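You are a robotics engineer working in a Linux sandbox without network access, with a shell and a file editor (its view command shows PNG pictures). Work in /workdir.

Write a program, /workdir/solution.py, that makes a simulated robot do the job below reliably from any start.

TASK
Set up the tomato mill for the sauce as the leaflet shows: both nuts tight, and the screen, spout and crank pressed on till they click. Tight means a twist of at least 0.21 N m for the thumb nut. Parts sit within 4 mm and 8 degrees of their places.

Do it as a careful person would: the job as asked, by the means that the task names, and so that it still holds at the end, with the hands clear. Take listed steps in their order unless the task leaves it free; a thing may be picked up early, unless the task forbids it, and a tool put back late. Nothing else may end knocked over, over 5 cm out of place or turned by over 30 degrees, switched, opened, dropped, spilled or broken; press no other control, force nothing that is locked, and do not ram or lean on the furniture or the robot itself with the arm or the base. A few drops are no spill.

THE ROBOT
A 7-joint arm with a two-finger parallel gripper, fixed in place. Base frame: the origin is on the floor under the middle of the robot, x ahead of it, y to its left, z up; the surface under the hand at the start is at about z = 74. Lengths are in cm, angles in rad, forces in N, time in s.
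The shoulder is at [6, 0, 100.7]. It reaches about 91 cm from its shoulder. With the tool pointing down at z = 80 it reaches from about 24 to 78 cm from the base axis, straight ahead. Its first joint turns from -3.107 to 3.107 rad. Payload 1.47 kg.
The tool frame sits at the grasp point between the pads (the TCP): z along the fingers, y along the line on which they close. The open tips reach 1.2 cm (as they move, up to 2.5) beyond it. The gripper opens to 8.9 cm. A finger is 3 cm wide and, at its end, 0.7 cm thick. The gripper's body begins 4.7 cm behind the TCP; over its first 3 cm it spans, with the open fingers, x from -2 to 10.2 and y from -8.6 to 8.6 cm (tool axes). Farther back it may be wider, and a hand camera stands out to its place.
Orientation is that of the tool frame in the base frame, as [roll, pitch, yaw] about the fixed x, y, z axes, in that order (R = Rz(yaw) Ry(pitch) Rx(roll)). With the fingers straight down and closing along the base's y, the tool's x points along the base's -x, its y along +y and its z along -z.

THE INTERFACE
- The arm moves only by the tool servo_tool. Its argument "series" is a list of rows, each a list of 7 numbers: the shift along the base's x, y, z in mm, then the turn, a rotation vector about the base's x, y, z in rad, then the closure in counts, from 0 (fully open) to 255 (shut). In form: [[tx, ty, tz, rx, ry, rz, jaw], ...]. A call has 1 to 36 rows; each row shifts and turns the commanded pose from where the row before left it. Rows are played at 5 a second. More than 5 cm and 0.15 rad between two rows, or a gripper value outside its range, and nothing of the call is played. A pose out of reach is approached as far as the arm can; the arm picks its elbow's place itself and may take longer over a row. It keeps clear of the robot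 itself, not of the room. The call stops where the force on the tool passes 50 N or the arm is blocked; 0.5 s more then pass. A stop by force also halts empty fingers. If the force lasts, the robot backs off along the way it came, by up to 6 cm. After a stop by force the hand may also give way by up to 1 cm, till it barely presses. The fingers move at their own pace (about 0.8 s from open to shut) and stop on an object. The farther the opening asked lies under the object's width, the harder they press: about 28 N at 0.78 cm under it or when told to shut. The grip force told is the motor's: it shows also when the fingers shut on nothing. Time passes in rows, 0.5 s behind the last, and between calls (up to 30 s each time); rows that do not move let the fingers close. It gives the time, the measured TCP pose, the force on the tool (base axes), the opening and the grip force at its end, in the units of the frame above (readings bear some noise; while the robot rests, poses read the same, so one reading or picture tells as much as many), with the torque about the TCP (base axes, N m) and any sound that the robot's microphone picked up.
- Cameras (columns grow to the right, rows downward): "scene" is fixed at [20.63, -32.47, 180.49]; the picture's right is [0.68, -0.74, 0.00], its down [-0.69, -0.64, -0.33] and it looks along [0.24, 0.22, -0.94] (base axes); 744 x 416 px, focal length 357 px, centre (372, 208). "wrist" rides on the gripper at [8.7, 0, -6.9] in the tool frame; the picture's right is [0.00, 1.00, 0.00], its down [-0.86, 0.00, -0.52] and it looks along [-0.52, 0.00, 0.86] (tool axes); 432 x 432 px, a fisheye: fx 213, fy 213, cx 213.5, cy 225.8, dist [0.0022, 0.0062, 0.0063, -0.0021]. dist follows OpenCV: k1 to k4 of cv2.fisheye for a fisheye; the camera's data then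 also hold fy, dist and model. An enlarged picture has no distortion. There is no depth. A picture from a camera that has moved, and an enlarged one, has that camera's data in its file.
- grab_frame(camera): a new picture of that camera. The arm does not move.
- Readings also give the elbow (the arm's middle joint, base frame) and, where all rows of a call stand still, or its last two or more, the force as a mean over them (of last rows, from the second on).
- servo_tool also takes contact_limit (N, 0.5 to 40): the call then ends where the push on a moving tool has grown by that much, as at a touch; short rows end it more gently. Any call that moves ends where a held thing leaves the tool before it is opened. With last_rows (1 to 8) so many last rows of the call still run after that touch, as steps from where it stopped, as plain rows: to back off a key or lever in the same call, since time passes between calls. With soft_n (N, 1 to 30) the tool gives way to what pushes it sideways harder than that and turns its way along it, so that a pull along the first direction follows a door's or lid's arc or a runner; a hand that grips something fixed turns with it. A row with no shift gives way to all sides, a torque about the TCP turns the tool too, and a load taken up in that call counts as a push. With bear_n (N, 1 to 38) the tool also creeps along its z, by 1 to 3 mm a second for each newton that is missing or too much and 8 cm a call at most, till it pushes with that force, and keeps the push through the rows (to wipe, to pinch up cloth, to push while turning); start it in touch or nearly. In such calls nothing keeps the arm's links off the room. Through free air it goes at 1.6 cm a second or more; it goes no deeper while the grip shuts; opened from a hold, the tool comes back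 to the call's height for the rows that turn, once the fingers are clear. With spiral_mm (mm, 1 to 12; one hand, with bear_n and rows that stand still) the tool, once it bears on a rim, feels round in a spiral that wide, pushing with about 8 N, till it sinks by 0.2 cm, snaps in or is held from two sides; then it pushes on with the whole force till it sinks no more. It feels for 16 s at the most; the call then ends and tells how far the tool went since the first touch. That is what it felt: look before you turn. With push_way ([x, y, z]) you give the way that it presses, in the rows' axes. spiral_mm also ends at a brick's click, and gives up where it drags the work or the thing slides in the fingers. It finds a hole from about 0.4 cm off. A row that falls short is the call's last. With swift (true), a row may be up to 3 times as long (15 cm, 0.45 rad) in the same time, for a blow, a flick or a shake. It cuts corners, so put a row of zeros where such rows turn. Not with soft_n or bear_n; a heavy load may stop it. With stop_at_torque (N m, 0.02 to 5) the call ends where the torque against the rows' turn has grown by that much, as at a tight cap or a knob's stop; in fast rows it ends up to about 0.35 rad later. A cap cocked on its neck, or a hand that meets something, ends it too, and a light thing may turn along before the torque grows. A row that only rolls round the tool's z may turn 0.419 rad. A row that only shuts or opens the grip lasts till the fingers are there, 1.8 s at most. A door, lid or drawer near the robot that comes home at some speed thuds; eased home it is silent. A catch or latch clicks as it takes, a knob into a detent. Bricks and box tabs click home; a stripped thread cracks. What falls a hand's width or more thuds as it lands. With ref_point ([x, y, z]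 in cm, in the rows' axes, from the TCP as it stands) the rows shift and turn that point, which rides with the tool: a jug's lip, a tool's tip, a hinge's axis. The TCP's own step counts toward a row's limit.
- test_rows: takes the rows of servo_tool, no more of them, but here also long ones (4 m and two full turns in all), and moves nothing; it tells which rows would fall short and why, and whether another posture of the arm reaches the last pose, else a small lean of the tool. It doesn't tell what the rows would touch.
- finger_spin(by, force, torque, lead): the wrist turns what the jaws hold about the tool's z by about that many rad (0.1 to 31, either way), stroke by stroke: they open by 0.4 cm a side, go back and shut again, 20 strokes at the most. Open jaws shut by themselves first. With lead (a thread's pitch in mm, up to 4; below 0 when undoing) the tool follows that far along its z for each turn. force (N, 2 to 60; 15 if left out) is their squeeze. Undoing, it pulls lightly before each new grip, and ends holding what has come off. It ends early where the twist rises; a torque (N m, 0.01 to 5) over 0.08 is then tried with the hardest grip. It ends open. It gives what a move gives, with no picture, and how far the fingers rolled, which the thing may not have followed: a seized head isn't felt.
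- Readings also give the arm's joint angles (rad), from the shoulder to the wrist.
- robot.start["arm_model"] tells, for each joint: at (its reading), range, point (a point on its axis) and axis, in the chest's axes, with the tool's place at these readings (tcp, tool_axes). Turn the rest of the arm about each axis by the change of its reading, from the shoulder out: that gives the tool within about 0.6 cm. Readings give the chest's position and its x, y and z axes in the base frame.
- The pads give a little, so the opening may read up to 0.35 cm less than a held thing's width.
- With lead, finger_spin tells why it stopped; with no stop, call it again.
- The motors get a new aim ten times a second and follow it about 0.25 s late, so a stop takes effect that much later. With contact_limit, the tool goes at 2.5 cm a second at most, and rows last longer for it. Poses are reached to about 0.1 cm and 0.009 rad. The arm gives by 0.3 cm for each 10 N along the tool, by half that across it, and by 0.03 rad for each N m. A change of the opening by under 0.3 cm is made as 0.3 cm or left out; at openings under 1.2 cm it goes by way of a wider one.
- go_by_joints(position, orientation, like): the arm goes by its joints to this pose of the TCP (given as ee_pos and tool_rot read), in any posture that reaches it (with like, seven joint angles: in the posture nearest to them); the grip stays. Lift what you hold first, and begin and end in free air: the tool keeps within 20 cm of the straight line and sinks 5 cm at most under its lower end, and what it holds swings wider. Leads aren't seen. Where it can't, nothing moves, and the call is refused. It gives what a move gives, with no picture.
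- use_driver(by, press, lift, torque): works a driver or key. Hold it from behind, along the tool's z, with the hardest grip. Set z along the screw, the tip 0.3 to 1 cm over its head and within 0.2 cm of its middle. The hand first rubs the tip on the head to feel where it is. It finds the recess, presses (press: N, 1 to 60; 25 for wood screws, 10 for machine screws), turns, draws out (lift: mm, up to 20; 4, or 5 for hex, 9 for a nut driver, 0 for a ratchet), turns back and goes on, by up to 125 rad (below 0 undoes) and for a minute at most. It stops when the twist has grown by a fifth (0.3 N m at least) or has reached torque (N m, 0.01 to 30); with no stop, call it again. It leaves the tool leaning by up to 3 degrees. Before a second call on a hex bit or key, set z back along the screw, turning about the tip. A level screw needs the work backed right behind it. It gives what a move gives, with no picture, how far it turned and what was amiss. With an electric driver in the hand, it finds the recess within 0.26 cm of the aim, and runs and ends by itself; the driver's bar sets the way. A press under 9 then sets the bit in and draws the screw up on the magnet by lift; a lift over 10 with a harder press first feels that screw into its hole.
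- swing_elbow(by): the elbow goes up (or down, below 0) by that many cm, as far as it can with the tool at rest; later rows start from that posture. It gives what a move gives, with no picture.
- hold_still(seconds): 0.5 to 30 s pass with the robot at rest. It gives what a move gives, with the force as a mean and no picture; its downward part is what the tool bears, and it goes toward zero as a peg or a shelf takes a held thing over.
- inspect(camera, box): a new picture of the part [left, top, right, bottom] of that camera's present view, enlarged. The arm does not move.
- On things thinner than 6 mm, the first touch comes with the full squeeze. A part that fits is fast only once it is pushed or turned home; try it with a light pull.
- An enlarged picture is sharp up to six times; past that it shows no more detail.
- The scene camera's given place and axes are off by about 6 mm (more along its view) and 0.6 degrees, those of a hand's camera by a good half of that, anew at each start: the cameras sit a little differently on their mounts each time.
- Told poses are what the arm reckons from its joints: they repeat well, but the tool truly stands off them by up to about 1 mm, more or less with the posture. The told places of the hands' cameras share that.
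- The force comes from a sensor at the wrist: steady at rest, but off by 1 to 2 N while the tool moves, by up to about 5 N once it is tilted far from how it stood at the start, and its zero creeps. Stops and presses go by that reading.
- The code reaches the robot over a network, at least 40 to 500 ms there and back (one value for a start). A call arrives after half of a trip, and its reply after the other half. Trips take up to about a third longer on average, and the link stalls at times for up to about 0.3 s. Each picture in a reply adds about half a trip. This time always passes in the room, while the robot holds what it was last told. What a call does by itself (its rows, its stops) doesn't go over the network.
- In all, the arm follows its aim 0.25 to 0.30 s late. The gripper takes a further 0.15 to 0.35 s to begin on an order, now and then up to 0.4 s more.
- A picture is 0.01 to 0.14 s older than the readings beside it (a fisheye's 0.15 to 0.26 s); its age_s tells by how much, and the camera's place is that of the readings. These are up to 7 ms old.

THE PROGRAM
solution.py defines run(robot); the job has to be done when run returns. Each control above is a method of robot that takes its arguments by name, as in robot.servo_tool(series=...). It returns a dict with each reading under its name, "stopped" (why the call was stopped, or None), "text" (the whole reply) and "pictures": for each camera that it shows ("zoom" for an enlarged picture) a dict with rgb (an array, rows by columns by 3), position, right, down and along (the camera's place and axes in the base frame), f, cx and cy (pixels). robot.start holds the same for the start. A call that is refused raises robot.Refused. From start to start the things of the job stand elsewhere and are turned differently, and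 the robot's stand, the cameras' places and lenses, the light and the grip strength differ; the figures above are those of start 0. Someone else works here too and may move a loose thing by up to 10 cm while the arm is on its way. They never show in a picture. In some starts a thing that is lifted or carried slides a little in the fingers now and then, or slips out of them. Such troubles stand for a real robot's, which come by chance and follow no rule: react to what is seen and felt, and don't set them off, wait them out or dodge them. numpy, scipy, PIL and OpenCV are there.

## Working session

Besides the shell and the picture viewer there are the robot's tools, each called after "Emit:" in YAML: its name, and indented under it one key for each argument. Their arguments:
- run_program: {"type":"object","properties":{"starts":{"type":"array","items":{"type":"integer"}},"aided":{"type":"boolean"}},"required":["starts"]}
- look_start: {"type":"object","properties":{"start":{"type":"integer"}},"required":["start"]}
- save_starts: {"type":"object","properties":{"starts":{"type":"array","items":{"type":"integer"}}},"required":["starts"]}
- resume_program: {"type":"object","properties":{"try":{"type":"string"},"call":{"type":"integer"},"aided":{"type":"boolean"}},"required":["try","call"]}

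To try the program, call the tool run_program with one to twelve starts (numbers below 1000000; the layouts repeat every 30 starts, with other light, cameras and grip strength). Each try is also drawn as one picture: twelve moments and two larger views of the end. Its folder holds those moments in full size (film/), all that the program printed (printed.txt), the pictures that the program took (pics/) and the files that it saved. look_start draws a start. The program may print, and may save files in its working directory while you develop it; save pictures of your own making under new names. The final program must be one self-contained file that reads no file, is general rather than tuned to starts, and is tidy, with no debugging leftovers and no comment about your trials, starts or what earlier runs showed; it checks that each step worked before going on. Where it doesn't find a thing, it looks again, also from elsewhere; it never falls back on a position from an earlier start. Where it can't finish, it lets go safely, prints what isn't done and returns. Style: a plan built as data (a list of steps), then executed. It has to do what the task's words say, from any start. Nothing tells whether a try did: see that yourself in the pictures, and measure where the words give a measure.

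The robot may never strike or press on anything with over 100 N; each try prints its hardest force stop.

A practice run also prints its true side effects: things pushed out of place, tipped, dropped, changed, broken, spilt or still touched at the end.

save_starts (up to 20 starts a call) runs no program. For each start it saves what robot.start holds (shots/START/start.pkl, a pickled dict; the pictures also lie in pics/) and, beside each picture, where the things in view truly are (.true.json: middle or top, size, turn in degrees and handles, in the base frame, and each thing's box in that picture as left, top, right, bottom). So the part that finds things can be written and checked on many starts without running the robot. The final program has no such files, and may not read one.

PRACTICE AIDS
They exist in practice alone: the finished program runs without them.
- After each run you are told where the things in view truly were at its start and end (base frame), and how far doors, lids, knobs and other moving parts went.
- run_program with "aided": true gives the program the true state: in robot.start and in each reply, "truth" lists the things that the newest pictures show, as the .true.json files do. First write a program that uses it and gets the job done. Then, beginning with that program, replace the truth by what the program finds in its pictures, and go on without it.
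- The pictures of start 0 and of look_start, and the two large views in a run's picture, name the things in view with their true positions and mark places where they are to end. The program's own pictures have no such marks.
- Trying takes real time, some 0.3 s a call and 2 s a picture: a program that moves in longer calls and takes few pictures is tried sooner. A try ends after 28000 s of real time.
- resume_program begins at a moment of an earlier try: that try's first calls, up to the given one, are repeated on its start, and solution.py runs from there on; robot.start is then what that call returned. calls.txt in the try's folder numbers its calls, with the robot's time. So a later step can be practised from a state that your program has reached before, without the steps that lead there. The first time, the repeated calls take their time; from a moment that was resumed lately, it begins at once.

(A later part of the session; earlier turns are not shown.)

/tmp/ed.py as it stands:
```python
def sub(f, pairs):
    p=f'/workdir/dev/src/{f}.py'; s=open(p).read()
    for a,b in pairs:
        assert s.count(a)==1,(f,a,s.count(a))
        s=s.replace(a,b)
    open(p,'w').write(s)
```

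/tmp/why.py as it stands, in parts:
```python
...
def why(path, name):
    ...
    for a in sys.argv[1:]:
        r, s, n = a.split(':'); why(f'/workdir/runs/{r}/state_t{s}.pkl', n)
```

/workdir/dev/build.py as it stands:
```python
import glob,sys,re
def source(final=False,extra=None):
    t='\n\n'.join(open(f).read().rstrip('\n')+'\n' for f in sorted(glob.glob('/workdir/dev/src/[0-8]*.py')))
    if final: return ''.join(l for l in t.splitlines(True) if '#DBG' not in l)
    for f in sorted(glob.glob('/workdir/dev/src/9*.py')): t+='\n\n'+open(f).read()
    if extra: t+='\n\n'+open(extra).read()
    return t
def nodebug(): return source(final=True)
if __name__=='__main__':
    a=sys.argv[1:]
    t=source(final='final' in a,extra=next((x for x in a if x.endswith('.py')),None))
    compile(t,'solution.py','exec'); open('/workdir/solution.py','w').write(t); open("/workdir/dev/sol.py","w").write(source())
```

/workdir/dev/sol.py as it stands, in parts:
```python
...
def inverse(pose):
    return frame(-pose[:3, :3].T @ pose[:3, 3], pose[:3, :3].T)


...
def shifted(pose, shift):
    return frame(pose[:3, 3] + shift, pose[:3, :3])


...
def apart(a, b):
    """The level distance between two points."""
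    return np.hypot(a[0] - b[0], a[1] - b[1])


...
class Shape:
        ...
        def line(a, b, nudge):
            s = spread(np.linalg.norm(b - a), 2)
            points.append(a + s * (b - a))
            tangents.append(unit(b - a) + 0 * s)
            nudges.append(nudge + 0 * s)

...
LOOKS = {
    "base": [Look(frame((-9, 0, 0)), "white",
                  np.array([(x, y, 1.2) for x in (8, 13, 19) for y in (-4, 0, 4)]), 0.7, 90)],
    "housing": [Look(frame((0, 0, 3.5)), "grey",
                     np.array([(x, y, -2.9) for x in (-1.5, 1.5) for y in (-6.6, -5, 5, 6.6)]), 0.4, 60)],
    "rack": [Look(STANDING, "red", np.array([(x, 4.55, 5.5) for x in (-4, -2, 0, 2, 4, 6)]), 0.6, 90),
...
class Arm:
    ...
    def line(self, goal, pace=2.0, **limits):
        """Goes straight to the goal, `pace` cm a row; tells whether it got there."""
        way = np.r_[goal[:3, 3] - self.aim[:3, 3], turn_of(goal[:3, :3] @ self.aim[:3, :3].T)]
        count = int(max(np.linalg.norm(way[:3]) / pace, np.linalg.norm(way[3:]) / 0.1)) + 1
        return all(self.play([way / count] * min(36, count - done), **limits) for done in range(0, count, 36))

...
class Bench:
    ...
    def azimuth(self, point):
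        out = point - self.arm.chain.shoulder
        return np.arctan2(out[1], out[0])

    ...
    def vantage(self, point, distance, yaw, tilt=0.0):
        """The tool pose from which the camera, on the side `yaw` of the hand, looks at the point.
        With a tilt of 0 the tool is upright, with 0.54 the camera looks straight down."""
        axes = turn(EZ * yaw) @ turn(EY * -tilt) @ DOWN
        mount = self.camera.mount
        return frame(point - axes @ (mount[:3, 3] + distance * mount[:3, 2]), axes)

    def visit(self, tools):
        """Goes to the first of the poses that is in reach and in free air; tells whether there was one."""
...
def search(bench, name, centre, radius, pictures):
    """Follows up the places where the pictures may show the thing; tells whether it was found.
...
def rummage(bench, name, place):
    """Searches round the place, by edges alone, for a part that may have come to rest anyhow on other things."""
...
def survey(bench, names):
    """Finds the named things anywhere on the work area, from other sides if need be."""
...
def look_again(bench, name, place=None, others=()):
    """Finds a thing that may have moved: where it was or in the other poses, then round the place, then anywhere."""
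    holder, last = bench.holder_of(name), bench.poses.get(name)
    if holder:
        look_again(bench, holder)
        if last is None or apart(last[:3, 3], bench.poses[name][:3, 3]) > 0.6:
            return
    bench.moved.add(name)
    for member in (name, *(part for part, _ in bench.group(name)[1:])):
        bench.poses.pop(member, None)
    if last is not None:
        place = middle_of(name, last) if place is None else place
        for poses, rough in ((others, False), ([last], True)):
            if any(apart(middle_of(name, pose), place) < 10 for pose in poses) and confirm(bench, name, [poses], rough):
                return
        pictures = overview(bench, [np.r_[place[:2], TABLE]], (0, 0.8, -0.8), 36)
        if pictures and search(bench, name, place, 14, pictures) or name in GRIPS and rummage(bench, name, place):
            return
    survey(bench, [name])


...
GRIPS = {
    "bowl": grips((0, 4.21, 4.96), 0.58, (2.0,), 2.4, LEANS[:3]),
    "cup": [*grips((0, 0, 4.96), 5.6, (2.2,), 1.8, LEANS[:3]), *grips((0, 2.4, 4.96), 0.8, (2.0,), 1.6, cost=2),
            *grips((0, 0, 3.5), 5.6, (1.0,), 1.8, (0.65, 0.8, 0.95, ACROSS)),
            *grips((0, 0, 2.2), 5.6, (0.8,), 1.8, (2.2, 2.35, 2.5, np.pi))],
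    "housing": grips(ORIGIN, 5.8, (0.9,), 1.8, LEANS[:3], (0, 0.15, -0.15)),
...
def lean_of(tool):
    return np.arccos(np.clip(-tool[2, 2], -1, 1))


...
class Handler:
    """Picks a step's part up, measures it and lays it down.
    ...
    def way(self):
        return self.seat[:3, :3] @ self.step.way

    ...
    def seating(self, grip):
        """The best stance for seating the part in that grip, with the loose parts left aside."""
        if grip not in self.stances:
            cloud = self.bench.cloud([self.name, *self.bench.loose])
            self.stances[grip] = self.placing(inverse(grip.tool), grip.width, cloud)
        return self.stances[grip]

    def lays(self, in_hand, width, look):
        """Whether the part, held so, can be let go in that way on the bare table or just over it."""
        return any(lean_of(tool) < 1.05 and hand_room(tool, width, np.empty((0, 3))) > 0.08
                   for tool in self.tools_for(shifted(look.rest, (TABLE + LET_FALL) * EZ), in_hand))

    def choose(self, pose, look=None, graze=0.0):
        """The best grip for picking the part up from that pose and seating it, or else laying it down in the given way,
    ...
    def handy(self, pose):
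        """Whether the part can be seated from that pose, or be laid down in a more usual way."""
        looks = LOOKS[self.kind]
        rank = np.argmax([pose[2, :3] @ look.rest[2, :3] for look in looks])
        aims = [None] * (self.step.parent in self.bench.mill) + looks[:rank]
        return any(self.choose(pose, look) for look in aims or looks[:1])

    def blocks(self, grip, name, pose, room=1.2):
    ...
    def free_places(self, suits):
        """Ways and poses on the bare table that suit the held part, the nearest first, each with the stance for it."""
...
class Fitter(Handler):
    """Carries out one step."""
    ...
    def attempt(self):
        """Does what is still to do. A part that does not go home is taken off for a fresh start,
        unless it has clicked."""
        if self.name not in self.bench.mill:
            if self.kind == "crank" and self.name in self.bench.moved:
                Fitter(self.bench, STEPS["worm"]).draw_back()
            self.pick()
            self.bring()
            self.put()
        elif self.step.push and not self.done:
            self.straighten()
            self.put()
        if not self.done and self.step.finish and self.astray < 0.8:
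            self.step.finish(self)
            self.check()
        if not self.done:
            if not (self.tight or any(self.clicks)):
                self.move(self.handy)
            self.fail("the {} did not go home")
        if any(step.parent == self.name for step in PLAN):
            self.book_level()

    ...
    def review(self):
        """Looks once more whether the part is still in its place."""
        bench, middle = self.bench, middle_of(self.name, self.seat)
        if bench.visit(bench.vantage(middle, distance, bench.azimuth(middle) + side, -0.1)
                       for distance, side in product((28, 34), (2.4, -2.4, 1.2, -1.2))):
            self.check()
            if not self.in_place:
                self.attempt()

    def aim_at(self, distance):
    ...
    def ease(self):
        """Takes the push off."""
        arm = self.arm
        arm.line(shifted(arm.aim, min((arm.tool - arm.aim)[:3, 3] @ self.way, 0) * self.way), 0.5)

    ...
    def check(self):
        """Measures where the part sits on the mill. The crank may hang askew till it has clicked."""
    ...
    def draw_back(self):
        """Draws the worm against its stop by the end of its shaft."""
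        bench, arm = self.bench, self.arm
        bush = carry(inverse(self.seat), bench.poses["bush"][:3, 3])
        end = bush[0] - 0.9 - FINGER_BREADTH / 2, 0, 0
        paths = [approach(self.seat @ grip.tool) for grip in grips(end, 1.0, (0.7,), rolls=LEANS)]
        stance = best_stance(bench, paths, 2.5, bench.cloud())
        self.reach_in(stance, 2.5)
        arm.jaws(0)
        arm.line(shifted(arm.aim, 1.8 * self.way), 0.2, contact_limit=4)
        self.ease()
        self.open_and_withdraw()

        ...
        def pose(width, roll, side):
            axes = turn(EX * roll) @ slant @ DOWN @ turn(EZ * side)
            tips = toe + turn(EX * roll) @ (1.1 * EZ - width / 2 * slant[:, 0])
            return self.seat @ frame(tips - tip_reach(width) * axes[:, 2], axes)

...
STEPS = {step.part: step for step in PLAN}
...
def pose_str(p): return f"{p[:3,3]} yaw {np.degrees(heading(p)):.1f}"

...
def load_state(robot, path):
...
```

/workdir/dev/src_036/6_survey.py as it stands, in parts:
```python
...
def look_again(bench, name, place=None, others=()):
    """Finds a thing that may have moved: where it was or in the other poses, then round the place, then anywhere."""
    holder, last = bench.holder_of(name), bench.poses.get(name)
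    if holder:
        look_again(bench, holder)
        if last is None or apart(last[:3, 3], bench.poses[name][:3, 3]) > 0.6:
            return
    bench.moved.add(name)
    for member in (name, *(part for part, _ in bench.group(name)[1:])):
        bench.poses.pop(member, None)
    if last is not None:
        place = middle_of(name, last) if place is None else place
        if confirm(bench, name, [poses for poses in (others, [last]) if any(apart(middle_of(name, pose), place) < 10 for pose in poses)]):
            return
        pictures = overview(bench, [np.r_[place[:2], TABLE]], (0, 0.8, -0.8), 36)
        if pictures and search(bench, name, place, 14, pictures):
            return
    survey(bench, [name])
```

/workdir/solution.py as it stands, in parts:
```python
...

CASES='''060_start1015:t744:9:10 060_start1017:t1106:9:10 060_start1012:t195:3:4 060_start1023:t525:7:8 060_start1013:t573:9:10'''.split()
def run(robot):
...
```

```bash
cd /workdir/dev; cat > /tmp/e.py <<'E'
exec(open('/tmp/ed.py').read())
sub('6_survey', [('''        if pictures and search(bench, name, place, 14, pictures) or name in GRIPS and rummage(bench, name, place):
            return
    survey(bench, [name])
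''', '''        if pictures and search(bench, name, place, 14, pictures):
            return
        haunts = [place] + [pose[:3, 3] for pose in others[:1] if apart(pose[:3, 3], place) > 8]
        if name in GRIPS and any(rummage(bench, name, haunt) for haunt in haunts):
            return
    survey(bench, [name])
''')])
sub('8_work', [('lean_of(tool) < 1.05 and', 'lean_of(tool) < 1.08 and'),
('''        """Whether the part can be seated from that pose, or be laid down in a more usual way."""
''', '''        """Whether the part can be seated from that pose; if it lies in a way that never allows that,
        whether it can be laid down in a more usual one."""
'''),
('''        aims = [None] * (self.step.parent in self.bench.mill) + looks[:rank]
        return any(self.choose(pose, look) for look in aims or looks[:1])
''', '''        direct = self.step.parent in self.bench.mill and any(
            self.lays(inverse(grip.tool), grip.opening, looks[rank]) and self.seating(grip) for grip in GRIPS[self.kind])
        return any(self.choose(pose, look) for look in ([None] if direct else looks[:max(rank, 1)]))
'''),
('''                Fitter(self.bench, STEPS["worm"]).draw_back()
''', '''                Fitter(self.bench, STEPS["bush"]).review()
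                Fitter(self.bench, STEPS["worm"]).draw_back()
'''),
('''        if bench.visit(bench.vantage(middle, distance, bench.azimuth(middle) + side, -0.1)
                       for distance, side in product((28, 34), (2.4, -2.4, 1.2, -1.2))):
            self.check()
            if not self.in_place:
                self.attempt()
''', '''        views = (bench.vantage(middle, distance, bench.azimuth(middle) + side, -0.1)
                 for distance, side in product((28, 34), (2.4, -2.4, 1.2, -1.2)))
        if self.name in bench.mill and bench.visit(views):
            self.check()
        if not self.in_place:
            self.attempt()
'''),
('''        arm.line(shifted(arm.aim, 1.8 * self.way), 0.2, contact_limit=4)
        self.ease()
''', '''        if arm.width < 1.6:
            arm.line(shifted(arm.aim, 1.8 * self.way), 0.2, contact_limit=4)
            self.ease()
''')])
E
python3 /tmp/e.py; python3 build.py; cat > /tmp/a.py <<'E'
exec(open('/tmp/why.py').read().split("if __name__")[0])
import time
for r,s,n in (('060_start1017',1106,'crank'),('060_start1015',744,'crank')):
    b = load_state(None, f'/workdir/runs/{r}/state_t{s}.pkl'); h = Handler(b, STEPS[n]); pose=b.poses[n]
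    t=time.time(); print(r,n,pose_str(pose),pose[2,:3],h.handy(pose))
    looks=LOOKS['crank']
    print([i for i,g in enumerate(GRIPS['crank']) if h.lays(inverse(g.tool), g.opening, looks[2]) and h.seating(g)])
    g,st=next(filter(None,(h.choose(pose,l) for l in looks)))
    b.held,b.in_hand=n,inverse(g.tool); b.arm.tool=pose@g.tool; b.arm.width=g.width
    for l,p,st in islice(h.free_places(h.handy),2): print(GRIPS['crank'].index(g), [x is l for x in looks], pose_str(p), time.time()-t)
E
python3 /tmp/a.py
```

```text
060_start1017 crank [13.18 52.56 75.2 ] yaw 150.0 [0.   1.   0.01] False
[]
27 [False, False, True] [12.48 43.65 75.2 ] yaw -60.0 2.0094552040100098
27 [False, False, True] [16.48 43.65 75.2 ] yaw -60.0 5.935715675354004
060_start1015 crank [ 1.55 47.16 75.2 ] yaw -120.0 [0.   1.   0.01] True
[]
38 [False, False, True] [ 6.5  44.99 75.2 ] yaw -90.0 2.072927951812744
38 [False, False, True] [10.35 42.46 75.2 ] yaw 30.0 2.54618239402771
```

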